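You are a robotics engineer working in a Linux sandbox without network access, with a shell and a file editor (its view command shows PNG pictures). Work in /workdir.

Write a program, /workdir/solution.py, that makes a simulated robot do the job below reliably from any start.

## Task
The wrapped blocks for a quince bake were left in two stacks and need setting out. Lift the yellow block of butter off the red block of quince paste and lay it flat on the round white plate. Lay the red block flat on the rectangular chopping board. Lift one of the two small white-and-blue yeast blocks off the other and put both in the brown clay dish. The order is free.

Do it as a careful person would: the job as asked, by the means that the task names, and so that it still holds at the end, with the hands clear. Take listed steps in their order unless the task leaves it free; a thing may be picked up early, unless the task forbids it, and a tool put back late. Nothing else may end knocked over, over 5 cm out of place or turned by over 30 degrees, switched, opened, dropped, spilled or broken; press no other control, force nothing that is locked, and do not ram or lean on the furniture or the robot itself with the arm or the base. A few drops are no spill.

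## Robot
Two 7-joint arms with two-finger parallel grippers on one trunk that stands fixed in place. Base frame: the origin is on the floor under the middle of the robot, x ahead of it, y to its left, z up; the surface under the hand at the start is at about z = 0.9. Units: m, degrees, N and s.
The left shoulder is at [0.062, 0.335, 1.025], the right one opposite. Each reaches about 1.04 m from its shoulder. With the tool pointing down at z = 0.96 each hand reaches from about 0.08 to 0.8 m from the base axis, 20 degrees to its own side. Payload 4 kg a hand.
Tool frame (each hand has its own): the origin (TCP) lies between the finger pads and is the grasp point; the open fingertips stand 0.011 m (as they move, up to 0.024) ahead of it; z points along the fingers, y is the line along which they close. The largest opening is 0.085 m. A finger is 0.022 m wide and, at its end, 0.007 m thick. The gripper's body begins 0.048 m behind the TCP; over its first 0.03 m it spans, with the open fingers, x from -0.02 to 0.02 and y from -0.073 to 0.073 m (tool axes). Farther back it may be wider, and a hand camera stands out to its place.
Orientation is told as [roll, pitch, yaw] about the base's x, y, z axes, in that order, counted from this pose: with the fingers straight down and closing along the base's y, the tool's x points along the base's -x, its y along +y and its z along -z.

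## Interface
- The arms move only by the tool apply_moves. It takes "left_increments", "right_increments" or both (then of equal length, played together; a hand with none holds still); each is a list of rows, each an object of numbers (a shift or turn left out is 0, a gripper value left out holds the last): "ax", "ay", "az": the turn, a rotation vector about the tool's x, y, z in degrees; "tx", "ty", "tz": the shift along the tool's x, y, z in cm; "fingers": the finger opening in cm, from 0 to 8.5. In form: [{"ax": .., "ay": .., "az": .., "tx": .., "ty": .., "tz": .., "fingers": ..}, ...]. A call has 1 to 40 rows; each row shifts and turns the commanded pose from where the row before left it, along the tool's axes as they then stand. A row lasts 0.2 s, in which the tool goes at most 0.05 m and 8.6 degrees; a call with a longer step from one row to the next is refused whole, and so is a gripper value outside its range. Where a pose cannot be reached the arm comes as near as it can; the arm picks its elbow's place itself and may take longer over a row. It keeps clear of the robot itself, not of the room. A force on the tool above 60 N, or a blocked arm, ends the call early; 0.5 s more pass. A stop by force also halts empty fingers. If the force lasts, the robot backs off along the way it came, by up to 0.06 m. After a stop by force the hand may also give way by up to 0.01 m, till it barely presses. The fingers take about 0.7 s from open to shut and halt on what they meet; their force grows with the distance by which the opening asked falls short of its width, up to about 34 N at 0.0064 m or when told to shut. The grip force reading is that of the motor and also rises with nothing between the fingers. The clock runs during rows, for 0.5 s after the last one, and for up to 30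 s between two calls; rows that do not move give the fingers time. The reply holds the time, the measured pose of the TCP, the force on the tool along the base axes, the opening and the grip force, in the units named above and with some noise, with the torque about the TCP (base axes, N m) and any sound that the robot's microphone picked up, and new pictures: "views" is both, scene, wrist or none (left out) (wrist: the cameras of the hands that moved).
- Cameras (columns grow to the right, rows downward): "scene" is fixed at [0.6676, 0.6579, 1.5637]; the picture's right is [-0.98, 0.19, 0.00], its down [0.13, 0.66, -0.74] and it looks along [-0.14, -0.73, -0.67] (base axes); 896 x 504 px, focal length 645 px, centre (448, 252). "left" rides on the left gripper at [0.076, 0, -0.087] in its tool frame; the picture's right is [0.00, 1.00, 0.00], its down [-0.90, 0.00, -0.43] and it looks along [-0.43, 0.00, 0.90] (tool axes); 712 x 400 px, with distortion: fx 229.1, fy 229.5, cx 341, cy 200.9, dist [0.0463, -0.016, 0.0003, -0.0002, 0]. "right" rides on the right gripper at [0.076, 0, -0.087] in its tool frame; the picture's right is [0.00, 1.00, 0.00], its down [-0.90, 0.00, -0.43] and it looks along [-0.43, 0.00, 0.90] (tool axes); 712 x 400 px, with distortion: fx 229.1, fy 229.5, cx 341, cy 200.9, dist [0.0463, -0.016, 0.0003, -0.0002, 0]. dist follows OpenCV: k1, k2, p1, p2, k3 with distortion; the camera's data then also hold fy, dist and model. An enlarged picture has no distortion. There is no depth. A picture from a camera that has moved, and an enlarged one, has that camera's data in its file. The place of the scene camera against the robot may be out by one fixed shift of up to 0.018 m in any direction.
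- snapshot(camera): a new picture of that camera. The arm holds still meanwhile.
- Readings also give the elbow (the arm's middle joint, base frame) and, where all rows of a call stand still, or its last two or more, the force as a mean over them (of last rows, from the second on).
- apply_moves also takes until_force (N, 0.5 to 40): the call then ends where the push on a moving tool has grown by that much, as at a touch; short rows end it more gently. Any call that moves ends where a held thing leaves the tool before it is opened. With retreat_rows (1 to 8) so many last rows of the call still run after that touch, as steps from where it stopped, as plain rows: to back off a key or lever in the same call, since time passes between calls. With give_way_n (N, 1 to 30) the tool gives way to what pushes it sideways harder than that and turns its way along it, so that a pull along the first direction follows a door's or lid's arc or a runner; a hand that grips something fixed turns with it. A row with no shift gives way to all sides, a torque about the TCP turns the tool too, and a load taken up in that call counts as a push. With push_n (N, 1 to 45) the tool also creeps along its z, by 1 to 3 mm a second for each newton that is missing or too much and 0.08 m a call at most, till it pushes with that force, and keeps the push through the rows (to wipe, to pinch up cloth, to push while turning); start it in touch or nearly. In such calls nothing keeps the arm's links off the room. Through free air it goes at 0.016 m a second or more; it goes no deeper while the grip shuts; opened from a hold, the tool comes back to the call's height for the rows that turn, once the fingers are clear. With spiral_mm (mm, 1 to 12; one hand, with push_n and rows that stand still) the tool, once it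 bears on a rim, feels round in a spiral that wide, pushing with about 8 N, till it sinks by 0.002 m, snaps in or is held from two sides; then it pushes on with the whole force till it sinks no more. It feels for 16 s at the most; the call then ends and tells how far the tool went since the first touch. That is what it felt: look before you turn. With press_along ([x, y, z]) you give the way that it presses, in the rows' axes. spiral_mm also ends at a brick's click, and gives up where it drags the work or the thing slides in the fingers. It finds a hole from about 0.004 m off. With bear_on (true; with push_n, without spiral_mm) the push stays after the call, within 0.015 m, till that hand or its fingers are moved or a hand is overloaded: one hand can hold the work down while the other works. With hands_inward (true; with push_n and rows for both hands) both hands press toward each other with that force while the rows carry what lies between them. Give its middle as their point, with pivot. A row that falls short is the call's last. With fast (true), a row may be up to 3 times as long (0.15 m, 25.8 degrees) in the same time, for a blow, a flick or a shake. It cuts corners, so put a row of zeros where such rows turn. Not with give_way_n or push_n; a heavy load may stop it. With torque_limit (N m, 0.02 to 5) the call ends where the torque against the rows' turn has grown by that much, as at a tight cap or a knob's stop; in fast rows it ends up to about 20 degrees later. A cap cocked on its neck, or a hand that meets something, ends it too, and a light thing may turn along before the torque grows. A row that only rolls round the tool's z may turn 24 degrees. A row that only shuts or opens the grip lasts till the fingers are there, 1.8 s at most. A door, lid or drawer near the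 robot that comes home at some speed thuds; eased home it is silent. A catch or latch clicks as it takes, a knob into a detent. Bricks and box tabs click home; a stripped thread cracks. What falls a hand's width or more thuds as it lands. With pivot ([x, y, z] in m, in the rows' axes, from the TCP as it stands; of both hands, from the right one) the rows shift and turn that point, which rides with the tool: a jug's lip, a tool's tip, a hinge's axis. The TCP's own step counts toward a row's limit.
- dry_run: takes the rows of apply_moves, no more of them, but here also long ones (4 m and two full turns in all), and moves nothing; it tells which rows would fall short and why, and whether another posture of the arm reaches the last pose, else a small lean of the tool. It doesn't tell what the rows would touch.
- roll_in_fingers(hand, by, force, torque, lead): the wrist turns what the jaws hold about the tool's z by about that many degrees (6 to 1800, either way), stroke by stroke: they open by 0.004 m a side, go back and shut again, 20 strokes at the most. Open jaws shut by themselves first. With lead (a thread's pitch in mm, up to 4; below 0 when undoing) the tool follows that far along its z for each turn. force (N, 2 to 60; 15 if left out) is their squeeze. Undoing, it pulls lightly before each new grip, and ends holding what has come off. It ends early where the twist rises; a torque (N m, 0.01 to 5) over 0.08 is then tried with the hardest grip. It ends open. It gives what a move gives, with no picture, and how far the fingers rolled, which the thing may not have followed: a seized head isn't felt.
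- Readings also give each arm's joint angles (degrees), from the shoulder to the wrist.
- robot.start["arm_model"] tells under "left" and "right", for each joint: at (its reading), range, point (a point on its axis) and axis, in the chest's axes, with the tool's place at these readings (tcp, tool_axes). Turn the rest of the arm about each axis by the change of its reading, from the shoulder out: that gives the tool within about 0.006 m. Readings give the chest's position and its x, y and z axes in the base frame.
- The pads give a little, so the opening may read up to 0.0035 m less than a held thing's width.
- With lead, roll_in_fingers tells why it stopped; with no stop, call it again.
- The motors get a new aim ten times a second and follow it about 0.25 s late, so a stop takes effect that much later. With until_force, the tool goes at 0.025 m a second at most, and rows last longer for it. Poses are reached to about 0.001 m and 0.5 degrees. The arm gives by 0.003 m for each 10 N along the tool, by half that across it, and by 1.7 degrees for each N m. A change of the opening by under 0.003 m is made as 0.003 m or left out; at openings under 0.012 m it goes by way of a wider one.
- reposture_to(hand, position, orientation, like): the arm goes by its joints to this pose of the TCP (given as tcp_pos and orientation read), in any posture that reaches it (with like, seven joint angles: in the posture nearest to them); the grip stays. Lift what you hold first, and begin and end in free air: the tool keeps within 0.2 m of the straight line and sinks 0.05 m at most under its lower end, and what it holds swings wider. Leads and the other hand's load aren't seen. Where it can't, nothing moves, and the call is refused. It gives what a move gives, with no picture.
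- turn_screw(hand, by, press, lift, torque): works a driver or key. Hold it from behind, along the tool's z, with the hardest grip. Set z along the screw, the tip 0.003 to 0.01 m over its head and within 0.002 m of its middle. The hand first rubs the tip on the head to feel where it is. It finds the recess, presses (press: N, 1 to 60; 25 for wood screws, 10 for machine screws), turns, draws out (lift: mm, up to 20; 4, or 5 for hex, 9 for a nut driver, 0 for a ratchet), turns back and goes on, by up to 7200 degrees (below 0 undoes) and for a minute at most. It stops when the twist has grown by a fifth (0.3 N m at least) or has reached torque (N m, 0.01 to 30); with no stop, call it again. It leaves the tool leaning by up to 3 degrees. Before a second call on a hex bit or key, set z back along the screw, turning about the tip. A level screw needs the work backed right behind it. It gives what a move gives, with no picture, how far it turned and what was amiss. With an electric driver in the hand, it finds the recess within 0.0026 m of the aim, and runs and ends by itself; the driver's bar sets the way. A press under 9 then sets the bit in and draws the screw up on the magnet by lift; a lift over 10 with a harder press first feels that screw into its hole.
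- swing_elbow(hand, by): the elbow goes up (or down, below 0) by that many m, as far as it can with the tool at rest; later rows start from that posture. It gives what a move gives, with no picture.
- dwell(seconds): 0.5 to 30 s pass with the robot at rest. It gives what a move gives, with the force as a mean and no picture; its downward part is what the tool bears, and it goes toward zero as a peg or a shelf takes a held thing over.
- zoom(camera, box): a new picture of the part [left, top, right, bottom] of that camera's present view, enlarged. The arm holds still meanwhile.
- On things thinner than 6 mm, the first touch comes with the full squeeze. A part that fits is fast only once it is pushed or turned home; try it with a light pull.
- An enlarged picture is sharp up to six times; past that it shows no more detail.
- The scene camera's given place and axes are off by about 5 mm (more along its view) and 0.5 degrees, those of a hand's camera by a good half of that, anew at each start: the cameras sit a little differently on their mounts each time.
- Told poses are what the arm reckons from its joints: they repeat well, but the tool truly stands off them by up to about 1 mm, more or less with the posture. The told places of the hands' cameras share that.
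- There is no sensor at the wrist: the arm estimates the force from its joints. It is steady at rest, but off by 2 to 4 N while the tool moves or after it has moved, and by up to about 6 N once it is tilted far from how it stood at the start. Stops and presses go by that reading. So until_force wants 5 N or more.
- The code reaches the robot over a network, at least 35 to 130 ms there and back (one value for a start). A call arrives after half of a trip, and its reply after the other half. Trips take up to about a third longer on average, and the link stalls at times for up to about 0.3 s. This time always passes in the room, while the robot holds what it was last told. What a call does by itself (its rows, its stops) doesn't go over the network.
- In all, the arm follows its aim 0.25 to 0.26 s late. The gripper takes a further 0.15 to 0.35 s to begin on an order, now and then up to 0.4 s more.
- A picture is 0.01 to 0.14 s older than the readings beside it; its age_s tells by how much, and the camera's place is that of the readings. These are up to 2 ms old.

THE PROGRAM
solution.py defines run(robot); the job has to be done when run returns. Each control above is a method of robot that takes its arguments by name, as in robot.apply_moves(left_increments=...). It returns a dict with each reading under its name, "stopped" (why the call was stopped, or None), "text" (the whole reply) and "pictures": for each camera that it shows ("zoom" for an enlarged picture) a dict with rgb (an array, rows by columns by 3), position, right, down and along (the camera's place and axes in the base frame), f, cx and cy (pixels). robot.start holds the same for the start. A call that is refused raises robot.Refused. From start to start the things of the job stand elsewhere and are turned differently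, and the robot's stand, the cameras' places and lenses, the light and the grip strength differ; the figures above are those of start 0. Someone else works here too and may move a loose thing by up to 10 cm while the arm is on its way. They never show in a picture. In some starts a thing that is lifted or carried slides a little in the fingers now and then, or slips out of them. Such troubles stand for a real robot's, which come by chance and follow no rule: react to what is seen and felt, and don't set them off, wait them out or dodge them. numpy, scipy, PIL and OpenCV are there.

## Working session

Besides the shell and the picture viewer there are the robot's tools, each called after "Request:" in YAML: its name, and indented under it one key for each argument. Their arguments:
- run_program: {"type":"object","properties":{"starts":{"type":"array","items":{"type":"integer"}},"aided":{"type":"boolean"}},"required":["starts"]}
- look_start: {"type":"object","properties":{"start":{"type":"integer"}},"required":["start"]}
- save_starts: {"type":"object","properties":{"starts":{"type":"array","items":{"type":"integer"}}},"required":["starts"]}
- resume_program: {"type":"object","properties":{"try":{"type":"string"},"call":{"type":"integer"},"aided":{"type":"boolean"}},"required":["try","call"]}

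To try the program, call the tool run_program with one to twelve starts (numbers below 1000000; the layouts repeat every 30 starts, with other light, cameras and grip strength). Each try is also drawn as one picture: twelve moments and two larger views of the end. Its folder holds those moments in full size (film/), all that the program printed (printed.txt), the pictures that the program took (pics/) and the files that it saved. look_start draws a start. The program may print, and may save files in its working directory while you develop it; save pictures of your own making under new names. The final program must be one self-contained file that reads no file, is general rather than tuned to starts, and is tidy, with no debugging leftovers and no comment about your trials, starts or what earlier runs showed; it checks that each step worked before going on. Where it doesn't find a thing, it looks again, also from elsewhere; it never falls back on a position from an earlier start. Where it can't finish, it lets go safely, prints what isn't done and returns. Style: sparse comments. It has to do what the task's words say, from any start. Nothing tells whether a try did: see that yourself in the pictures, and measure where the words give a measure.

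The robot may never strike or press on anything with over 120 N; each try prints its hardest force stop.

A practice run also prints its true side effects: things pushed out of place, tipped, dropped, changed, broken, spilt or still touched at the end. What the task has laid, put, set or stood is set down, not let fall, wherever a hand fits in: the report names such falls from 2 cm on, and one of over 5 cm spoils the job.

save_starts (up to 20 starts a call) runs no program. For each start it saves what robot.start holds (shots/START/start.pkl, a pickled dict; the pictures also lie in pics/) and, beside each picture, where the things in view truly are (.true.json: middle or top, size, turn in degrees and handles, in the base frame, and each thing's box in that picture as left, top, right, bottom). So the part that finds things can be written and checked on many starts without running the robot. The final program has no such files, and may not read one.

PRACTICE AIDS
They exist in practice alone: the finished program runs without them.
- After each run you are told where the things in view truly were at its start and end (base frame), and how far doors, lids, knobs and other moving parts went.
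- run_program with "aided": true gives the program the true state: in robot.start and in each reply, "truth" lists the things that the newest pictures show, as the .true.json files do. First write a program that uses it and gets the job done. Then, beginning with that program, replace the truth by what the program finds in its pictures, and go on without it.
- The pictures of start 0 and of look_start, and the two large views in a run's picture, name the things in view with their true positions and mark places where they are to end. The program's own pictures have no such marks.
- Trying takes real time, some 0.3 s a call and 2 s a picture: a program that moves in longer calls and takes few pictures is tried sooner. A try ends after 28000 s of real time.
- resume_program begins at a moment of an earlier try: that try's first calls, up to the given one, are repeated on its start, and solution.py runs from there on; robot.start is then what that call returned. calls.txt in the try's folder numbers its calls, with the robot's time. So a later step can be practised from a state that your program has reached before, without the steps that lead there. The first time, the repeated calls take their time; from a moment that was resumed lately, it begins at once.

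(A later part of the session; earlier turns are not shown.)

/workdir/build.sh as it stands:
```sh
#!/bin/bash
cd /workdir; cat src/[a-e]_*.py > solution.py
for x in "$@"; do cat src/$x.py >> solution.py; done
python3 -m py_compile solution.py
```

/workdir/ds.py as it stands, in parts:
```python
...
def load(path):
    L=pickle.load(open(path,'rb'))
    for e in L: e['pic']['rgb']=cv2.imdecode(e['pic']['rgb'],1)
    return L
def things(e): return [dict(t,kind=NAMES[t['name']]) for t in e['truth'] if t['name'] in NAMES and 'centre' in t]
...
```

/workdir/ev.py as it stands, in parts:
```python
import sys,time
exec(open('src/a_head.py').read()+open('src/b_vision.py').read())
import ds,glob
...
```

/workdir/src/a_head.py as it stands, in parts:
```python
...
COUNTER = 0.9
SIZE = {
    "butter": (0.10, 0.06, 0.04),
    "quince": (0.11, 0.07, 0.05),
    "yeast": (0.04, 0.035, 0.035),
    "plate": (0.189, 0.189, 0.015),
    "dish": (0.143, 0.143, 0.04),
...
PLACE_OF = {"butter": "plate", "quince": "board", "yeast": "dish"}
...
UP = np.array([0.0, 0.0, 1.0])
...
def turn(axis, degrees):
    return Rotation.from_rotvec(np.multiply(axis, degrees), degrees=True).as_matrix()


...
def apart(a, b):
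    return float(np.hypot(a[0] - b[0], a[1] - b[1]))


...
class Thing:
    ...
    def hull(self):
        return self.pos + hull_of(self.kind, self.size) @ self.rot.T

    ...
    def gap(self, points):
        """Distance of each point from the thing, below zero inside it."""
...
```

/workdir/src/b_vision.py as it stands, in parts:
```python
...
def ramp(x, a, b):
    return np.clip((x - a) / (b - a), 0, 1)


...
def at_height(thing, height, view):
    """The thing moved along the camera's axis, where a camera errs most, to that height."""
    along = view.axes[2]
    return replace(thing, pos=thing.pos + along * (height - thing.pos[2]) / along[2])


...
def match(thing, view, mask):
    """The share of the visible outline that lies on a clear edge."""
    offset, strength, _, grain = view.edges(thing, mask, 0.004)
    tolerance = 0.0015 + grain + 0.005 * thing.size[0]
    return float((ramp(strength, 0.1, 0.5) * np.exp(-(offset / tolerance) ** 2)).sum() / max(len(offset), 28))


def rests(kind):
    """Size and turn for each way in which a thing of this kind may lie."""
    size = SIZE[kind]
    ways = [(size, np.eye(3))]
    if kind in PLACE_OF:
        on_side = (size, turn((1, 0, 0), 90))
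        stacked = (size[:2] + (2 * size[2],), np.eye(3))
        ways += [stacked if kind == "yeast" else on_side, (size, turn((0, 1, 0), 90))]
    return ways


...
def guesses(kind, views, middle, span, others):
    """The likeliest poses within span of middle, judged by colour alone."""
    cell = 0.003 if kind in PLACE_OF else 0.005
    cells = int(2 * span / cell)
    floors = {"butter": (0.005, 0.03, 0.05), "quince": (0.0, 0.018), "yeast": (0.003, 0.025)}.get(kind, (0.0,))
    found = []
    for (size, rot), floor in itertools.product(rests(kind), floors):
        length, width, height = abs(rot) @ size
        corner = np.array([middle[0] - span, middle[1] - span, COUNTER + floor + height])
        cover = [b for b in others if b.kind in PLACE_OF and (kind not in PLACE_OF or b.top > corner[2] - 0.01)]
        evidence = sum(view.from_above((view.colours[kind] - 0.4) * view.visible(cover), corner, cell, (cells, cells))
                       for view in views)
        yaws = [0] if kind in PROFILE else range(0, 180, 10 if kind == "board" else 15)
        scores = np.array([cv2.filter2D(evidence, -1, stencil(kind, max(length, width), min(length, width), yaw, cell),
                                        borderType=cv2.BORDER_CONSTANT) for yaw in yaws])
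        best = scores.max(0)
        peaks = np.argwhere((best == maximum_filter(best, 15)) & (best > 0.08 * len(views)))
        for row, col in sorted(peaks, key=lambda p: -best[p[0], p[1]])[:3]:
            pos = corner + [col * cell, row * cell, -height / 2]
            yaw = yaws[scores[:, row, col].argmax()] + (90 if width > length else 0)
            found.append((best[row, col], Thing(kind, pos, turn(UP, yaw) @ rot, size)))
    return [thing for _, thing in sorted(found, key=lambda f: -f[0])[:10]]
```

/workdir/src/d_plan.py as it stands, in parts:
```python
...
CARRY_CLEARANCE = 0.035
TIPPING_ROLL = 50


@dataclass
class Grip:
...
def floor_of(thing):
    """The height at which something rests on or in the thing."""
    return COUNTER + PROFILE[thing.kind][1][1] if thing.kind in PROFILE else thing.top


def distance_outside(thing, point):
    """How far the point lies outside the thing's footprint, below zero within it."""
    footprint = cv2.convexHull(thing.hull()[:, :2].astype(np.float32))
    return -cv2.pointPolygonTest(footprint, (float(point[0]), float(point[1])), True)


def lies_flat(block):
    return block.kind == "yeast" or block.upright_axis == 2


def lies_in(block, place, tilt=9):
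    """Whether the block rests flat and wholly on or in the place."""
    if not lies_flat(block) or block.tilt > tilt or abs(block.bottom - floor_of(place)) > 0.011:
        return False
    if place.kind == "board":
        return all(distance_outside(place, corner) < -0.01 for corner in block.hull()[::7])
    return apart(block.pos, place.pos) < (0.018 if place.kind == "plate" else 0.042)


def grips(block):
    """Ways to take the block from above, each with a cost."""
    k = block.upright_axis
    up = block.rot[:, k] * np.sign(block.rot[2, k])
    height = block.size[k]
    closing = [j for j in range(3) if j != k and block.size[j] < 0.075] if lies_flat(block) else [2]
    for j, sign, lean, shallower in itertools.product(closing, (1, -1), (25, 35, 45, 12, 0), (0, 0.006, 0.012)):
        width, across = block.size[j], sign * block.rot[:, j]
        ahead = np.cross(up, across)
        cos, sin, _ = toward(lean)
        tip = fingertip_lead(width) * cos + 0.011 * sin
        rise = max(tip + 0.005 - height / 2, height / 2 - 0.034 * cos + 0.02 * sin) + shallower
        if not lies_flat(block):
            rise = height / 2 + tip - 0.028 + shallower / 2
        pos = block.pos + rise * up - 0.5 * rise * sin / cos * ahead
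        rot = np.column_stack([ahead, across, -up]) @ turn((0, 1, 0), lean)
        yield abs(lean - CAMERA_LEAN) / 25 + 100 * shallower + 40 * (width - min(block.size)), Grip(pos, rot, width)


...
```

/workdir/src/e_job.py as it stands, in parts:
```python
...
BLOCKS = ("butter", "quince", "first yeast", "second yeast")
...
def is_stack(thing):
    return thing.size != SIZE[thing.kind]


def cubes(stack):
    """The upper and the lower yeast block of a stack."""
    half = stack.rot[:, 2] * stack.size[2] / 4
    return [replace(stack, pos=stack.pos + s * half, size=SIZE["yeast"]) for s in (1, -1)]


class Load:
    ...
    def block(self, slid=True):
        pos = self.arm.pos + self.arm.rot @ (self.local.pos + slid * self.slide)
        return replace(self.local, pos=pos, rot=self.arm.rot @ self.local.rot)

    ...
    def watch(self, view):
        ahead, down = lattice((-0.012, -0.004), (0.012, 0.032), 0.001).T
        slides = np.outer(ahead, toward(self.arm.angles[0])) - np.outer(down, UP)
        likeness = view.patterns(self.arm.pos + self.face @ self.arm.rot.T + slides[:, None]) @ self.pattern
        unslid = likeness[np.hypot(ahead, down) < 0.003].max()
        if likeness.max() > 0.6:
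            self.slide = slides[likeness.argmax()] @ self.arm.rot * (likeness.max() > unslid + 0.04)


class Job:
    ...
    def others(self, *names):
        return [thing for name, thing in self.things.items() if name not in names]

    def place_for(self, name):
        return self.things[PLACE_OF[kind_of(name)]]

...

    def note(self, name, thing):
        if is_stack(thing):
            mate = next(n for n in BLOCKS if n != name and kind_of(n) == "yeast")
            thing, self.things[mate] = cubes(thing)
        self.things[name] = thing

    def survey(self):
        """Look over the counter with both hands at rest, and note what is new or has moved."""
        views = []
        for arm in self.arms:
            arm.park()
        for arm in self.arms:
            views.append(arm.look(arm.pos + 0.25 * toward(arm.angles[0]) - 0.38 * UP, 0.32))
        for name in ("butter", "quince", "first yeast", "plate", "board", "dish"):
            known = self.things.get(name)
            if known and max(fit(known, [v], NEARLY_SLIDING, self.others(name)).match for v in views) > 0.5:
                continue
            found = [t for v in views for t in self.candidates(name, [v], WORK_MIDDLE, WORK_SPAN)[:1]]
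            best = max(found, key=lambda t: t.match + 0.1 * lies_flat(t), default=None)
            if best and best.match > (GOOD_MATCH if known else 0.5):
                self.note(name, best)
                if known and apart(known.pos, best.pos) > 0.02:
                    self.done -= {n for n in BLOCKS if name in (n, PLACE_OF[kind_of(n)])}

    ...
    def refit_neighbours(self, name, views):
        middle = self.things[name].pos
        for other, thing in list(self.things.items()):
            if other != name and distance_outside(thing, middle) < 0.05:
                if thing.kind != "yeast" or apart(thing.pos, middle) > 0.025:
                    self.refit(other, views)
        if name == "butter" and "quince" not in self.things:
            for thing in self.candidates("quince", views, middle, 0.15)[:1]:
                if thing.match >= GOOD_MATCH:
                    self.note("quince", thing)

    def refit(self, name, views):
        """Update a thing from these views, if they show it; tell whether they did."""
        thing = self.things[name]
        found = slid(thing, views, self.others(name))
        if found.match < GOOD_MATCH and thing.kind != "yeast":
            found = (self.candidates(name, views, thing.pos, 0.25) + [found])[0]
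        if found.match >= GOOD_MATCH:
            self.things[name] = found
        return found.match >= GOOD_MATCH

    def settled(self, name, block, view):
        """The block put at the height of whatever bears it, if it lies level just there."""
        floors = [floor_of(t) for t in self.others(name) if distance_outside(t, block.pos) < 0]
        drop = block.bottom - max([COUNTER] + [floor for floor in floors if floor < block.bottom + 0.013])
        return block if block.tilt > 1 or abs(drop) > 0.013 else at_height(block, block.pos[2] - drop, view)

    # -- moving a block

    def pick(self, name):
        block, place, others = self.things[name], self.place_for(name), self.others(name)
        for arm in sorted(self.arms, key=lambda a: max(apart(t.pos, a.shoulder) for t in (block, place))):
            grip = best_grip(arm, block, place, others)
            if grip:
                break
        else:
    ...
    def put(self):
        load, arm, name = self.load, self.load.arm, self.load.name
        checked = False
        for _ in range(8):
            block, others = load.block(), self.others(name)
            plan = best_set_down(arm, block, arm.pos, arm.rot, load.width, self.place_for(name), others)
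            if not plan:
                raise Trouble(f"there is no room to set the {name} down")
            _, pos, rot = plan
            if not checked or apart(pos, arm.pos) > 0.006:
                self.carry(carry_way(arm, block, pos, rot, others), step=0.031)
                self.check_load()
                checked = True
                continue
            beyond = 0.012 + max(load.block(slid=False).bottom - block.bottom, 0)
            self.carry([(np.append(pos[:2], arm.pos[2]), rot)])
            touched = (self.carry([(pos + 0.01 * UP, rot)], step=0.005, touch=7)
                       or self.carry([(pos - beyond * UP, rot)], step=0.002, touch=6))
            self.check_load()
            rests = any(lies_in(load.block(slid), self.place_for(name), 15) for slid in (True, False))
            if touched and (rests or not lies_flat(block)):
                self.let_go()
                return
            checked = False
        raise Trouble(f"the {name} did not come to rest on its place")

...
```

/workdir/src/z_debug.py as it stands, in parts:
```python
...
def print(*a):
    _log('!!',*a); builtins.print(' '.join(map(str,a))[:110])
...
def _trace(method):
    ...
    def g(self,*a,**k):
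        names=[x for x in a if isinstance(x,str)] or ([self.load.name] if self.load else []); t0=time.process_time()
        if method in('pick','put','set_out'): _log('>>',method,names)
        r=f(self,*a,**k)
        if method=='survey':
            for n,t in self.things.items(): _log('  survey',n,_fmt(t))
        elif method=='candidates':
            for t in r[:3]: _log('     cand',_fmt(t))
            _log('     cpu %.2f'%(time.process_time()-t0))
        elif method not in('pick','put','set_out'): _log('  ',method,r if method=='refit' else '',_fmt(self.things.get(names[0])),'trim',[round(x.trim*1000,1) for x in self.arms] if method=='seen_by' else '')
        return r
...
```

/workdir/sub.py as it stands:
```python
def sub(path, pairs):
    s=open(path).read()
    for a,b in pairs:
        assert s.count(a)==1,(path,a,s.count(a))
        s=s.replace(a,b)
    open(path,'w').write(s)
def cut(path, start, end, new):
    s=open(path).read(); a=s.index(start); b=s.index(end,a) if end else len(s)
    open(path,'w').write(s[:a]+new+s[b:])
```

```bash
cd /workdir && python3 - <<'E'
from sub import *
sub('src/b_vision.py',[
('''            found.append((best[row, col], Thing(kind, pos, turn(UP, yaw) @ rot, size)))
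    return [thing for _, thing in sorted(found, key=lambda f: -f[0])[:10]]''',
'''            found += [(best[row, col], Thing(kind, pos, turn(UP, yaw + extra) @ rot, size))
                      for extra in ((0, 90) if 0 < abs(length - width) < 0.01 else (0,))]
    return [thing for _, thing in sorted(found, key=lambda f: -f[0])[:20]]'''),
('''    return float((ramp(strength, 0.1, 0.5) * np.exp(-(offset / tolerance) ** 2)).sum() / max(len(offset), 28))''',
'''    share = (ramp(strength, 0.1, 0.5) * np.exp(-(offset / tolerance) ** 2)).sum() / max(len(offset), 28)
    return float(share / 0.75 if thing.kind == "dish" else share)'''),
('"""The share of the visible outline that lies on a clear edge."""','"""The share of the visible outline that lies on a clear edge, allowing for the dish\'s glaze."""'),
('''        cover = [b for b in others if b.kind in PLACE_OF and (kind not in PLACE_OF or b.top > corner[2] - 0.01)]''',
 '''        cover = [b for b in others if b.kind in PLACE_OF and (kind not in PLACE_OF or b.top > corner[2] - 0.01)]'''),
])
sub('src/d_plan.py',[
('''def lies_flat(block):''','''def height_over_support(block, others):
    """How far the block's underside is above what may bear it."""
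    floors = [floor_of(t) for t in others if distance_outside(t, block.pos) < 0]
    floors.append(COUNTER + STACKED_AT.get(block.kind, 0))
    return block.bottom - max([COUNTER] + [floor for floor in floors if floor < block.bottom + HEIGHT_DOUBT])


def oddness(block, others):
    """How unlikely it is that a block lies so: leaning, on a narrow face or borne by nothing."""
    if block.tilt > 1:
        return 0.06 if any(t.gap(block.hull()).min() < 0.008 for t in others) else 0.25
    return 0.04 * (block.upright_axis != 2) + 0.12 * (abs(height_over_support(block, others)) > HEIGHT_DOUBT)


def lies_flat(block):'''),
('TIPPING_ROLL = 50\n','TIPPING_ROLL = 50\nHEIGHT_DOUBT = 0.013\nSTACKED_AT = {"butter": SIZE["quince"][2], "yeast": SIZE["yeast"][2]}\n'),
])
cut('src/d_plan.py','def lies_in(','def grips(','''def lies_in(block, place):
    """Whether the block rests wholly on or in the place, and flat where that is asked."""
    if abs(block.bottom - floor_of(place)) > HEIGHT_DOUBT:
        return False
    if place.kind == "dish":
        return apart(block.pos, place.pos) < 0.045
    if not lies_flat(block) or block.tilt > 9:
        return False
    if place.kind == "plate":
        return apart(block.pos, place.pos) < 0.018
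    return all(distance_outside(place, corner) < -0.01 for corner in block.hull()[::13])


''')
cut('src/e_job.py','        if kind in PLACE_OF:\n            blocks = [t for t in others','    def note(','''        if kind not in PLACE_OF:
            return sorted(found, key=lambda t: -t.match)
        found = [t for t in found if abs(t.bottom - COUNTER - 0.028) < 0.042 and all(
            twin.gap((cubes(t)[0] if is_stack(t) else t).pos[None])[0] > 0.004 for twin in others if twin.kind == kind)]
        return sorted(found, key=lambda t: oddness(t, others) - t.match - 0.04 * is_stack(t))

''')
cut('src/e_job.py','        if name == "butter" and "quince"','\n    def refit(','')
cut('src/e_job.py','        floors = [floor_of(t) for t in self.others(name)','    # -- moving','''        drop = height_over_support(block, self.others(name))
        return block if block.tilt > 1 or abs(drop) > HEIGHT_DOUBT else at_height(block, block.pos[2] - drop, view)

''')
sub('src/e_job.py',[
('for name in ("butter", "quince", "first yeast", "plate", "board", "dish"):','for name in ("plate", "board", "dish", "butter", "quince", "first yeast"):'),
('key=lambda t: t.match + 0.1 * lies_flat(t), default=None)','key=lambda t: t.match + 0.1 * lies_flat(t), default=None)'),
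('self.place_for(name), 15)','self.place_for(name))'),
('unslid + 0.04','unslid + 0.015'),
('''                if thing.kind != "yeast" or apart(thing.pos, middle) > 0.025:
                    self.refit(other, views)
''','''                beneath = thing.kind == "yeast" and apart(thing.pos, middle) < 0.025
                if not beneath and not self.refit(other, views) and other in BLOCKS:
                    if thing.gap(self.things[name].hull()).min() < -0.008:
                        del self.things[other]
                        self.done.discard(other)
'''),
])
sub('src/z_debug.py',[("[round(x.trim*1000,1) for x in self.arms]","[round(float(x.trim)*1000,1) for x in self.arms]"),("'trim',[","['trim']+[")])
E
./build.sh z_debug
```

```text
(no output)
```

Request:
run_program:
  starts: [0,12,1,3,7,8,9,15,17,14]
  aided: true

```text
start 0: the program ran to its end; ended at 194 s after 167 calls; force stops 0; side effects: none; picture: runs/010_start0/film.png
truly, at the start (base frame, m): butter pack middle [0.58, 0.09, 0.97], turned -90.0 degrees; dessert plate top [0.574, 0.252, 0.904], turned 0.0 degrees; quince paste pack middle [0.58, 0.09, 0.925], turned 0.0 degrees; wooden board middle [0.81, 0.09, 0.909], turned -90.0 degrees; yeast pack middle [0.58, -0.07, 0.952], turned -90.0 degrees; clay dish top [0.751, -0.191, 0.906], turned 156.0 degrees; yeast pack middle [0.58, -0.07, 0.917], turned -90.0 degrees; dessert plate middle [0.574, 0.252, 0.91], turned 0.0 degrees; clay dish middle [0.751, -0.191, 0.921], turned 156.0 degrees
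truly, at the end (base frame, m): butter pack middle [0.574, 0.253, 0.928], turned 0.0 degrees; dessert plate top [0.574, 0.252, 0.904], turned 0.0 degrees; quince paste pack middle [0.811, 0.091, 0.943], turned 0.0 degrees; wooden board middle [0.81, 0.09, 0.909], turned -90.0 degrees; yeast pack middle [0.773, -0.193, 0.923], turned -90.0 degrees; clay dish top [0.751, -0.191, 0.906], turned 156.0 degrees; yeast pack middle [0.724, -0.192, 0.923], turned -90.0 degrees
truly, parts that move: wide top drawer slides from 0 (shut) to 400 (open) mm: 0 at the start, 0 to 0 on the way, 0 at the end; soap pump slides from 0 (shut) to 18 (open) mm: -0 at the start, -0 to -0 on the way, -0 at the end; wide middle drawer slides from 0 (shut) to 400 (open) mm: 0 at the start, 0 to 0 on the way, 0 at the end; water filter lever turns from 0 (shut) to 80 (open) degrees: 0 at the start, 0 to 0 on the way, 0 at the end; tap temperature collar turns from 0 (shut) to 60 (open) degrees: 0 at the start, 0 to 0 on the way, 0 at the end; tap lever turns from 0 (shut) to 28 (open) degrees: -0 at the start, -0 to -0 on the way, -0 at the end
first yeast: the fingers did not close on the first yeast
first yeast: stopped in row 5 (right hand): the held thing left the tool; the commanded pose is now the measur
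second yeast: stopped in row 6 (right hand): the held thing left the tool; the commanded pose is now the measu
All four blocks are set out.

start 12: the program ran to its end; ended at 151 s after 112 calls; force stops 0; side effects: none; picture: runs/010_start12/film.png
truly, at the start (base frame, m): butter pack middle [0.608, -0.01, 0.97], turned -90.0 degrees; dessert plate top [0.624, 0.318, 0.904], turned 129.0 degrees; quince paste pack middle [0.608, -0.01, 0.925], turned 0.0 degrees; wooden board middle [0.838, -0.01, 0.909], turned -90.0 degrees; yeast pack middle [0.608, -0.17, 0.952], turned -90.0 degrees; clay dish top [0.782, -0.27, 0.906], turned -73.0 degrees; yeast pack middle [0.608, -0.17, 0.917], turned -90.0 degrees; dessert plate middle [0.624, 0.318, 0.91], turned 129.0 degrees
truly, at the end (base frame, m): butter pack middle [0.623, 0.317, 0.929], turned -15.0 degrees; dessert plate top [0.624, 0.318, 0.904], turned 129.0 degrees; quince paste pack middle [0.839, -0.01, 0.943], turned 0.0 degrees; wooden board middle [0.838, -0.01, 0.909], turned -90.0 degrees; yeast pack middle [0.804, -0.266, 0.923], turned -80.0 degrees; clay dish top [0.782, -0.27, 0.906], turned -73.0 degrees; yeast pack middle [0.755, -0.275, 0.923], turned -81.0 degrees
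truly, parts that move: wide top drawer slides from 0 (shut) to 400 (open) mm: 0 at the start, 0 to 0 on the way, 0 at the end; soap pump slides from 0 (shut) to 18 (open) mm: -0 at the start, -0 to -0 on the way, -0 at the end; wide middle drawer slides from 0 (shut) to 400 (open) mm: 0 at the start, 0 to 0 on the way, 0 at the end
All four blocks are set out.

start 1: the program ran to its end; ended at 141 s after 116 calls; force stops 0; side effects: none; picture: runs/010_start1/film.png
truly, at the start (base frame, m): butter pack middle [0.419, -0.01, 0.97], turned -90.0 degrees; dessert plate top [0.49, 0.311, 0.904], turned 104.0 degrees; quince paste pack middle [0.419, -0.01, 0.925], turned 0.0 degrees; wooden board middle [0.708, -0.002, 0.909], turned -90.0 degrees; yeast pack middle [0.419, -0.17, 0.952], turned -90.0 degrees; clay dish top [0.484, -0.354, 0.906], turned -83.0 degrees; yeast pack middle [0.419, -0.17, 0.917], turned -90.0 degrees; dessert plate middle [0.49, 0.311, 0.91], turned 104.0 degrees; clay dish middle [0.484, -0.354, 0.921], turned -83.0 degrees; wide top drawer middle [0.609, 0.245, 0.734], slid to 0.0 (shut 0.0, open 0.4)
truly, at the end (base frame, m): butter pack middle [0.489, 0.312, 0.927], turned 15.0 degrees; dessert plate top [0.49, 0.311, 0.904], turned 104.0 degrees; quince paste pack middle [0.708, -0.004, 0.943], turned -1.0 degrees; wooden board middle [0.708, -0.002, 0.909], turned -90.0 degrees; yeast pack middle [0.505, -0.364, 0.923], turned -110.0 degrees; clay dish top [0.484, -0.354, 0.906], turned -83.0 degrees; yeast pack middle [0.462, -0.349, 0.923], turned -111.0 degrees; clay dish middle [0.484, -0.354, 0.921], turned -83.0 degrees; dessert plate middle [0.49, 0.311, 0.91], turned 104.0 degrees
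truly, parts that move: wide top drawer slides from 0 (shut) to 400 (open) mm: 0 at the start, 0 to 0 on the way, 0 at the end; soap pump slides from 0 (shut) to 18 (open) mm: -0 at the start, -0 to -0 on the way, -0 at the end; wide middle drawer slides from 0 (shut) to 400 (open) mm: 0 at the start, 0 to 0 on the way, 0 at the end
All four blocks are set out.

start 3: the program ran to its end; ended at 6 s after 1 calls; force stops 0; side effects: none; picture: runs/010_start3/film.png
truly, at the start (base frame, m): butter pack middle [0.45, 0.253, 0.97], turned -90.0 degrees; dessert plate top [0.409, 0.55, 0.904], turned -92.0 degrees; quince paste pack middle [0.45, 0.253, 0.925], turned 0.0 degrees; wooden board middle [0.664, 0.196, 0.909], turned 178.0 degrees; yeast pack middle [0.45, 0.093, 0.952], turned -90.0 degrees; clay dish top [0.497, -0.017, 0.906], turned -1.0 degrees; yeast pack middle [0.45, 0.093, 0.917], turned -90.0 degrees; clay dish middle [0.497, -0.017, 0.921], turned -1.0 degrees; dessert plate middle [0.409, 0.55, 0.91], turned -92.0 degrees; soap pump middle [0.804, 0.013, 1.054], slid to -0.0 (shut 0.0, open 0.018)
truly, at the end (base frame, m): butter pack middle [0.45, 0.253, 0.97], turned -90.0 degrees; dessert plate top [0.409, 0.55, 0.904], turned -92.0 degrees; quince paste pack middle [0.45, 0.253, 0.925], turned 0.0 degrees; wooden board middle [0.664, 0.196, 0.909], turned 178.0 degrees; yeast pack middle [0.45, 0.093, 0.952], turned -90.0 degrees; clay dish top [0.497, -0.017, 0.906], turned -1.0 degrees; yeast pack middle [0.45, 0.093, 0.917], turned -90.0 degrees; clay dish middle [0.497, -0.017, 0.921], turned -1.0 degrees; soap pump middle [0.804, 0.013, 1.054], slid to -0.0 (shut 0.0, open 0.018); dessert plate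 middle [0.409, 0.55, 0.91], turned -92.0 degrees
truly, parts that move: soap pump slides from 0 (shut) to 18 (open) mm: -0 at the start, -0 to -0 on the way, -0 at the end
Stopped: the left arm fell short
Not set out: butter, quince, first yeast, second yeast

start 7: the program ran to its end; ended at 147 s after 112 calls; force stops 0; side effects: none; picture: runs/010_start7/film.png
truly, at the start (base frame, m): butter pack middle [0.5, 0.171, 0.97], turned -90.0 degrees; dessert plate top [0.502, 0.339, 0.904], turned -179.0 degrees; quince paste pack middle [0.5, 0.171, 0.925], turned 0.0 degrees; wooden board middle [0.73, 0.171, 0.909], turned -90.0 degrees; yeast pack middle [0.5, 0.011, 0.952], turned -90.0 degrees; clay dish top [0.68, -0.101, 0.906], turned -118.0 degrees; yeast pack middle [0.5, 0.011, 0.917], turned -90.0 degrees; dessert plate middle [0.502, 0.339, 0.91], turned -179.0 degrees; clay dish middle [0.68, -0.101, 0.921], turned -118.0 degrees
truly, at the end (base frame, m): butter pack middle [0.502, 0.337, 0.926], turned -15.0 degrees; dessert plate top [0.502, 0.339, 0.904], turned -179.0 degrees; quince paste pack middle [0.731, 0.168, 0.943], turned 0.0 degrees; wooden board middle [0.73, 0.171, 0.909], turned -90.0 degrees; yeast pack middle [0.703, -0.095, 0.923], turned -170.0 degrees; clay dish top [0.68, -0.101, 0.906], turned -118.0 degrees; yeast pack middle [0.655, -0.103, 0.923], turned -170.0 degrees; dessert plate middle [0.502, 0.339, 0.91], turned -179.0 degrees
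truly, parts that move: wide top drawer slides from 0 (shut) to 400 (open) mm: 0 at the start, 0 to 0 on the way, 0 at the end; soap pump slides from 0 (shut) to 18 (open) mm: -0 at the start, -0 to -0 on the way, -0 at the end; wide middle drawer slides from 0 (shut) to 400 (open) mm: 0 at the start, 0 to 0 on the way, 0 at the end
All four blocks are set out.

start 8: the program ran to its end; ended at 159 s after 118 calls; force stops 0; side effects: none; picture: runs/010_start8/film.png
truly, at the start (base frame, m): butter pack middle [0.5, 0.127, 0.97], turned -90.0 degrees; dessert plate top [0.491, 0.469, 0.904], turned 6.0 degrees; quince paste pack middle [0.5, 0.127, 0.925], turned 0.0 degrees; wooden board middle [0.732, 0.088, 0.909], turned -167.0 degrees; yeast pack middle [0.5, -0.033, 0.952], turned -90.0 degrees; clay dish top [0.65, -0.284, 0.906], turned -81.0 degrees; yeast pack middle [0.5, -0.033, 0.917], turned -90.0 degrees; clay dish middle [0.65, -0.284, 0.921], turned -81.0 degrees; dessert plate middle [0.491, 0.469, 0.91], turned 6.0 degrees
truly, at the end (base frame, m): butter pack middle [0.493, 0.467, 0.927], turned 0.0 degrees; dessert plate top [0.491, 0.469, 0.904], turned 6.0 degrees; quince paste pack middle [0.733, 0.087, 0.943], turned 13.0 degrees; wooden board middle [0.732, 0.088, 0.909], turned -167.0 degrees; yeast pack middle [0.673, -0.284, 0.923], turned -90.0 degrees; clay dish top [0.65, -0.284, 0.906], turned -81.0 degrees; yeast pack middle [0.625, -0.284, 0.923], turned -91.0 degrees; dessert plate middle [0.491, 0.469, 0.91], turned 6.0 degrees
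truly, parts that move: wide top drawer slides from 0 (shut) to 400 (open) mm: 0 at the start, 0 to 0 on the way, 0 at the end; soap pump slides from 0 (shut) to 18 (open) mm: -0 at the start, -0 to -0 on the way, -0 at the end; front right burner knob turns from 0 (shut) to 170 (open) degrees: 0 at the start, 0 to 0 on the way, 0 at the end; back right burner knob turns from 0 (shut) to 170 (open) degrees: 0 at the start, 0 to 0 on the way, 0 at the end; wide middle drawer slides from 0 (shut) to 400 (open) mm: 0 at the start, 0 to 0 on the way, 0 at the end; water filter lever turns from 0 (shut) to 80 (open) degrees: 0 at the start, 0 to 0 on the way, 0 at the end
All four blocks are set out.

start 9: the program ran to its end; ended at 152 s after 121 calls; force stops 0; side effects: none; picture: runs/010_start9/film.png
truly, at the start (base frame, m): butter pack middle [0.55, 0.073, 0.97], turned -90.0 degrees; dessert plate top [0.523, 0.437, 0.904], turned 56.0 degrees; quince paste pack middle [0.55, 0.073, 0.925], turned 0.0 degrees; wooden board middle [0.78, 0.073, 0.909], turned -90.0 degrees; yeast pack middle [0.55, -0.087, 0.952], turned -90.0 degrees; clay dish top [0.71, -0.329, 0.906], turned -176.0 degrees; yeast pack middle [0.55, -0.087, 0.917], turned -90.0 degrees; dessert plate middle [0.523, 0.437, 0.91], turned 56.0 degrees; clay dish middle [0.71, -0.329, 0.921], turned -176.0 degrees
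truly, at the end (base frame, m): butter pack middle [0.522, 0.438, 0.929], turned 0.0 degrees; dessert plate top [0.523, 0.437, 0.904], turned 56.0 degrees; quince paste pack middle [0.78, 0.074, 0.943], turned 0.0 degrees; wooden board middle [0.78, 0.073, 0.909], turned -90.0 degrees; yeast pack middle [0.732, -0.328, 0.923], turned -90.0 degrees; clay dish top [0.71, -0.329, 0.906], turned -176.0 degrees; yeast pack middle [0.683, -0.328, 0.923], turned -89.0 degrees; dessert plate middle [0.523, 0.437, 0.91], turned 56.0 degrees
truly, parts that move: wide top drawer slides from 0 (shut) to 400 (open) mm: 0 at the start, 0 to 0 on the way, 0 at the end; soap pump slides from 0 (shut) to 18 (open) mm: -0 at the start, -0 to -0 on the way, -0 at the end; front right burner knob turns from 0 (shut) to 170 (open) degrees: 0 at the start, 0 to 0 on the way, 0 at the end; wide middle drawer slides from 0 (shut) to 400 (open) mm: 0 at the start, 0 to 0 on the way, 0 at the end; tap temperature collar turns from 0 (shut) to 60 (open) degrees: 0 at the start, 0 to 0 on the way, 0 at the end
All four blocks are set out.

start 15: the program ran to its end; ended at 309 s after 224 calls; force stops 0; side effects: none; picture: runs/010_start15/film.png
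truly, at the start (base frame, m): butter pack middle [0.446, -0.01, 0.97], turned -90.0 degrees; dessert plate top [0.451, 0.323, 0.904], turned -86.0 degrees; quince paste pack middle [0.446, -0.01, 0.925], turned 0.0 degrees; wooden board middle [0.74, 0.196, 0.909], turned -128.0 degrees; yeast pack middle [0.446, -0.17, 0.952], turned -90.0 degrees; clay dish top [0.56, -0.372, 0.906], turned 90.0 degrees; yeast pack middle [0.446, -0.17, 0.917], turned -90.0 degrees; dessert plate middle [0.451, 0.323, 0.91], turned -86.0 degrees; clay dish middle [0.56, -0.372, 0.921], turned 90.0 degrees; wide top drawer middle [0.609, 0.245, 0.734], slid to 0.0 (shut 0.0, open 0.4); serving spoon middle [0.674, 0.532, 1.066], turned -119.0 degrees
truly, at the end (base frame, m): butter pack middle [0.449, 0.323, 0.927], turned 15.0 degrees; dessert plate top [0.451, 0.323, 0.904], turned -86.0 degrees; quince paste pack middle [0.742, 0.194, 0.943], turned -38.0 degrees; wooden board middle [0.74, 0.196, 0.909], turned -128.0 degrees; yeast pack middle [0.583, -0.372, 0.923], turned -90.0 degrees; clay dish top [0.56, -0.372, 0.906], turned 90.0 degrees; yeast pack middle [0.537, -0.373, 0.923], turned -90.0 degrees; dessert plate middle [0.451, 0.323, 0.91], turned -86.0 degrees; clay dish middle [0.56, -0.372, 0.921], turned 90.0 degrees
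truly, parts that move: wide top drawer slides from 0 (shut) to 400 (open) mm: 0 at the start, 0 to 0 on the way, 0 at the end; soap pump slides from 0 (shut) to 18 (open) mm: -0 at the start, -0 to -0 on the way, -0 at the end; water filter lever turns from 0 (shut) to 80 (open) degrees: 0 at the start, 0 to 0 on the way, 0 at the end; front right burner knob turns from 0 (shut) to 170 (open) degrees: 0 at the start, 0 to 0 on the way, 0 at the end; tap lever turns from 0 (shut) to 28 (open) degrees: -0 at the start, -0 to -0 on the way, -0 at the end; wide middle drawer slides from 0 (shut) to 400 (open) mm: 0 at the start, 0 to 0 on the way, 0 at the end
butter: the butter is not to be seen
butter: the butter is not to be seen
quince: the quince is not to be seen
quince: the quince is not to be seen
All four blocks are set out.

start 17: the program ran to its end; ended at 145 s after 112 calls; force stops 0; side effects: none; picture: runs/010_start17/film.png
truly, at the start (base frame, m): butter pack middle [0.5, 0.203, 0.97], turned -90.0 degrees; dessert plate top [0.472, 0.482, 0.904], turned -131.0 degrees; quince paste pack middle [0.5, 0.203, 0.925], turned 0.0 degrees; wooden board middle [0.708, 0.161, 0.909], turned 0.0 degrees; yeast pack middle [0.5, 0.043, 0.952], turned -90.0 degrees; clay dish top [0.5, -0.259, 0.906], turned 23.0 degrees; yeast pack middle [0.5, 0.043, 0.917], turned -90.0 degrees; clay dish middle [0.5, -0.259, 0.921], turned 23.0 degrees; dessert plate middle [0.472, 0.482, 0.91], turned -131.0 degrees
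truly, at the end (base frame, m): butter pack middle [0.462, 0.483, 0.928], turned 0.0 degrees; dessert plate top [0.472, 0.482, 0.904], turned -131.0 degrees; quince paste pack middle [0.708, 0.161, 0.943], turned 0.0 degrees; wooden board middle [0.708, 0.161, 0.909], turned 0.0 degrees; yeast pack middle [0.521, -0.264, 0.923], turned 170.0 degrees; clay dish top [0.5, -0.259, 0.906], turned 23.0 degrees; yeast pack middle [0.474, -0.254, 0.923], turned 170.0 degrees; clay dish middle [0.5, -0.259, 0.921], turned 23.0 degrees; dessert plate middle [0.472, 0.482, 0.91], turned -131.0 degrees
truly, parts that move: wide top drawer slides from 0 (shut) to 400 (open) mm: 0 at the start, 0 to 0 on the way, 0 at the end; soap pump slides from 0 (shut) to 18 (open) mm: -0 at the start, -0 to -0 on the way, -0 at the end; wide middle drawer slides from 0 (shut) to 400 (open) mm: 0 at the start, 0 to 0 on the way, 0 at the end; front right burner knob turns from 0 (shut) to 170 (open) degrees: 0 at the start, 0 to 0 on the way, 0 at the end; water filter lever turns from 0 (shut) to 80 (open) degrees: 0 at the start, 0 to 0 on the way, 0 at the end
All four blocks are set out.

start 14: the program ran to its end; ended at 145 s after 114 calls; force stops 0; side effects: none; picture: runs/010_start14/film.png
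truly, at the start (base frame, m): butter pack middle [0.45, 0.191, 0.97], turned -90.0 degrees; dessert plate top [0.423, 0.461, 0.904], turned -30.0 degrees; quince paste pack middle [0.45, 0.191, 0.925], turned 0.0 degrees; wooden board middle [0.68, 0.191, 0.909], turned -90.0 degrees; yeast pack middle [0.45, 0.031, 0.952], turned -90.0 degrees; clay dish top [0.61, -0.14, 0.906], turned -82.0 degrees; yeast pack middle [0.45, 0.031, 0.917], turned -90.0 degrees; dessert plate middle [0.423, 0.461, 0.91], turned -30.0 degrees; clay dish middle [0.61, -0.14, 0.921], turned -82.0 degrees; serving spoon middle [0.624, 0.582, 1.066], turned -119.0 degrees; nylon turner middle [0.607, 0.613, 1.035], turned -179.0 degrees
truly, at the end (base frame, m): butter pack middle [0.422, 0.462, 0.929], turned 0.0 degrees; dessert plate top [0.423, 0.461, 0.904], turned -30.0 degrees; quince paste pack middle [0.68, 0.193, 0.943], turned 0.0 degrees; wooden board middle [0.68, 0.191, 0.909], turned -90.0 degrees; yeast pack middle [0.631, -0.136, 0.923], turned -170.0 degrees; clay dish top [0.61, -0.14, 0.906], turned -82.0 degrees; yeast pack middle [0.584, -0.146, 0.923], turned -170.0 degrees; dessert plate middle [0.423, 0.461, 0.91], turned -30.0 degrees
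truly, parts that move: wide top drawer slides from 0 (shut) to 400 (open) mm: 0 at the start, 0 to 0 on the way, 0 at the end; soap pump slides from 0 (shut) to 18 (open) mm: -0 at the start, -0 to -0 on the way, -0 at the end; front right burner knob turns from 0 (shut) to 170 (open) degrees: 0 at the start, 0 to 0 on the way, 0 at the end; wide middle drawer slides from 0 (shut) to 400 (open) mm: 0 at the start, 0 to 0 on the way, 0 at the end
All four blocks are set out.
```

```bash
cd /workdir; cat runs/010_start3/log.txt; python3 - <<'E'
import pickle
for s in range(20):
    d=pickle.load(open(f'shots/{s}/start.pkl','rb')); print(s,d['left_tcp_pos'],d['left_joint angles'],d['right_tcp_pos'],d['right_joint angles'][6])
E
for d in runs/010*; do head -2 $d/log.txt | cut -c1-170; done
```

```text
   mv l 29  t 6.4 [0.2996, 0.3504, 1.2795] [-0.2, 38.2, 168.0] w 0.0851 0.1 F [-0.9, 1.4, 0.6] elb [0.0031, 0.6139, 1.331] j67 [99.5, -38.5]  
!! Stopped: the left arm fell short
!! Not set out: butter, quince, first yeast, second yeast0 [0.3341, 0.1734, 1.1852] [19.2, 1.0, -10.6, 80.0, 0.2, 99.0, 150.3] [0.4253, -0.1743, 1.1505] 149.6
1 [0.4449, 0.1149, 1.1061] [13.7, 19.2, -22.9, 73.8, 7.3, 88.5, 144.4] [0.3408, -0.16, 1.2123] 148.8
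2 [0.38, 0.2597, 1.1998] [8.8, 2.8, -3.6, 75.4, 0.1, 101.8, 167.8] [0.3687, -0.0748, 1.203] 139.6
3 [0.3383, 0.3116, 1.195] [-97.0, -21.0, -64.2, 81.7, -19.8, 106.8, -151.6] [0.3757, -0.0156, 1.1064] 135.5
4 [0.4221, 0.1823, 1.1445] [-1.8, 12.9, -31.6, 75.8, 6.7, 93.2, 151.2] [0.4166, -0.1943, 1.1058] 142.4
5 [0.4135, 0.2006, 1.1485] [-8.2, 11.2, -35.9, 77.4, 6.5, 93.5, 153.3] [0.3518, -0.1343, 1.1609] 146.6
6 [0.4025, 0.2226, 1.1491] [2.0, 6.9, -17.7, 80.5, 2.1, 92.9, 160.5] [0.4279, -0.169, 1.1061] 142.8
7 [0.3616, 0.2849, 1.1659] [10.2, -1.1, 1.7, 85.6, 0.3, 95.5, 171.6] [0.3673, -0.0807, 1.1417] 140.8
8 [0.3406, 0.1596, 1.1693] [14.6, 2.7, -17.5, 81.3, 0.8, 96.1, 148.0] [0.3703, -0.0683, 1.1435] 139.8
9 [0.4253, 0.1745, 1.1287] [-2.3, 14.0, -33.7, 77.6, 7.7, 90.6, 149.4] [0.439, -0.1368, 1.1384] 144.8
10 [0.3136, 0.2083, 1.2166] [88.8, -8.0, 53.1, 79.4, 6.7, 105.4, 145.7] [0.3716, -0.0594, 1.1664] 139.3
11 [0.3428, 0.1549, 1.1826] [24.9, 3.2, -7.1, 78.2, 0.4, 98.6, 148.0] [0.4418, -0.1276, 1.1063] 142.9
12 [0.3532, 0.1294, 1.2055] [32.7, 6.8, -1.7, 70.0, 0.2, 103.3, 145.7] [0.3307, -0.1792, 1.188] 151.1
13 [0.3476, 0.1438, 1.1809] [24.1, 4.6, -9.6, 77.0, 0.8, 98.4, 146.4] [0.3585, -0.1138, 1.2014] 144.2
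14 [0.3615, 0.2839, 1.1852] [-60.9, 23.2, -103.9, 80.3, 23.2, 104.4, 142.0] [0.3751, -0.0315, 1.2248] 136.8
15 [0.4252, 0.1747, 1.1061] [-16.4, 18.7, -55.5, 81.3, 15.3, 87.9, 141.8] [0.3235, -0.192, 1.1957] 152.6
16 [0.4053, 0.2167, 1.151] [-5.9, 8.4, -28.7, 79.2, 4.0, 93.4, 157.8] [0.3433, -0.1541, 1.1973] 148.3
17 [0.3137, 0.2077, 1.2215] [42.5, -3.4, 15.5, 77.5, 1.0, 105.8, 153.3] [0.3653, -0.0894, 1.1856] 141.4
18 [0.413, 0.2021, 1.1056] [-32.7, 24.6, -79.4, 84.7, 24.2, 90.4, 134.6] [0.3499, -0.1384, 1.173] 146.8
19 [0.2897, 0.24, 1.236] [67.7, -10.2, 35.1, 78.7, 6.2, 109.5, 149.1] [0.4551, -0.0644, 1.1372] 142.1
   mv l 26  t 5.8 [0.2997, 0.3498, 1.2801] [0.0, 38.0, 168.2] w 0.0851 0.0 F [0.4, 2.0, 0.4] elb [-0.132, 0.2451, 1.39] j67 [86.2, 38.7]  
   mv r 26  t 11.5 [0.3001, -0.3508, 1.2796] [-0.1, 37.9, -168.0] w 0.0851 0.1 F [1.5, -0.6, 2.4] elb [-0.088, -0.189, 1.3931] j67 [92.1, 50.7]  
   mv l 26  t 5.8 [0.3001, 0.3496, 1.2794] [0.1, 37.8, 168.1] w 0.0851 0.0 F [0.6, 0.2, 0.9] elb [-0.1208, 0.229, 1.391] j67 [87.7, 42.0]  
   mv r 26  t 11.5 [0.2995, -0.3499, 1.2799] [-0.1, 38.1, -168.1] w 0.0851 0.0 F [4.3, 0.6, 1.4] elb [-0.1421, -0.2649, 1.3879] j67 [84.7, 35.0]  
   mv l 26  t 5.8 [0.2997, 0.3498, 1.2791] [-0.2, 37.9, 168.2] w 0.0853 0.0 F [-0.2, 0.2, 0.4] elb [-0.149, 0.282, 1.3869] j67 [83.5, 31.6]  
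   mv r 26  t 11.6 [0.3001, -0.3502, 1.2794] [-0.1, 38.0, -168.2] w 0.0853 0.2 F [1.5, -1.1, -0.2] elb [-0.1429, -0.2682, 1.388] j67 [84.5, 34.4]  
   mv l 26  t 5.8 [0.3003, 0.3501, 1.2796] [0.0, 38.0, 168.0] w 0.0851 0.2 F [-0.9, -1.0, 1.9] elb [-0.1598, 0.4209, 1.3722] j67 [80.8, 6.1]  
   mv r 26  t 11.6 [0.2995, -0.3501, 1.2792] [-0.1, 37.9, -167.9] w 0.0851 0.1 F [2.5, -3.1, -0.7] elb [-0.1589, -0.321, 1.384] j67 [82.1, 24.9]  
   mv l 26  t 5.8 [0.3001, 0.3505, 1.2799] [-0.1, 38.2, 168.1] w 0.0853 0.0 F [0.0, 0.7, -1.2] elb [-0.0219, 0.138, 1.39] j67 [100.7, 63.0]  
   mv r 26  t 11.6 [0.2997, -0.3499, 1.2801] [-0.1, 38.1, -168.3] w 0.0853 0.0 F [2.6, 1.8, -1.5] elb [-0.1428, -0.2659, 1.3879] j67 [84.5, 34.6]  
   mv l 26  t 5.8 [0.2995, 0.3506, 1.2793] [0.1, 38.1, 168.2] w 0.0851 0.1 F [-3.2, 0.5, -3.6] elb [-0.1581, 0.3081, 1.3838] j67 [82.2, 26.9]  
   mv r 26  t 11.6 [0.2998, -0.3493, 1.2799] [-0.4, 37.9, -168.3] w 0.0851 0.0 F [0.8, 1.2, 2.7] elb [-0.153, -0.297, 1.386] j67 [83.1, 29.0]  
   mv l 29  t 6.4 [0.2996, 0.3504, 1.2795] [-0.2, 38.2, 168.0] w 0.0851 0.1 F [-0.9, 1.4, 0.6] elb [0.0031, 0.6139, 1.331] j67 [99.5, -38.5]  
!! Stopped: the left arm fell short
   mv l 26  t 5.8 [0.3005, 0.3504, 1.2805] [0.1, 37.9, 168.0] w 0.0852 0.1 F [0.3, -0.7, 0.9] elb [-0.1291, 0.243, 1.3909] j67 [86.5, 39.5]  
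   mv r 26  t 11.6 [0.2998, -0.3499, 1.2804] [-0.2, 38.2, -167.9] w 0.0852 0.0 F [2.4, -0.4, -1.5] elb [-0.1552, -0.3021, 1.3848] j67 [82.7, 28.6]  
   mv l 26  t 5.8 [0.2997, 0.35, 1.2794] [0.0, 37.8, 168.3] w 0.0853 0.2 F [0.2, -2.9, -1.8] elb [-0.1212, 0.2268, 1.3909] j67 [87.7, 42.0]  
   mv r 26  t 11.6 [0.2998, -0.3495, 1.2799] [0.0, 38.0, -168.1] w 0.0853 0.0 F [0.6, 1.1, 0.2] elb [-0.1561, -0.3059, 1.3851] j67 [82.4, 27.3]  
   mv l 26  t 5.8 [0.3002, 0.3504, 1.2799] [0.1, 38.4, 168.0] w 0.0852 0.1 F [-0.6, -1.0, 0.6] elb [-0.0881, 0.1871, 1.3919] j67 [92.0, 51.2]  
   mv r 26  t 11.5 [0.2999, -0.3499, 1.28] [0.2, 38.0, -168.0] w 0.0852 0.1 F [0.8, -2.3, -2.8] elb [-0.102, -0.202, 1.391] j67 [90.2, 47.5]  
```

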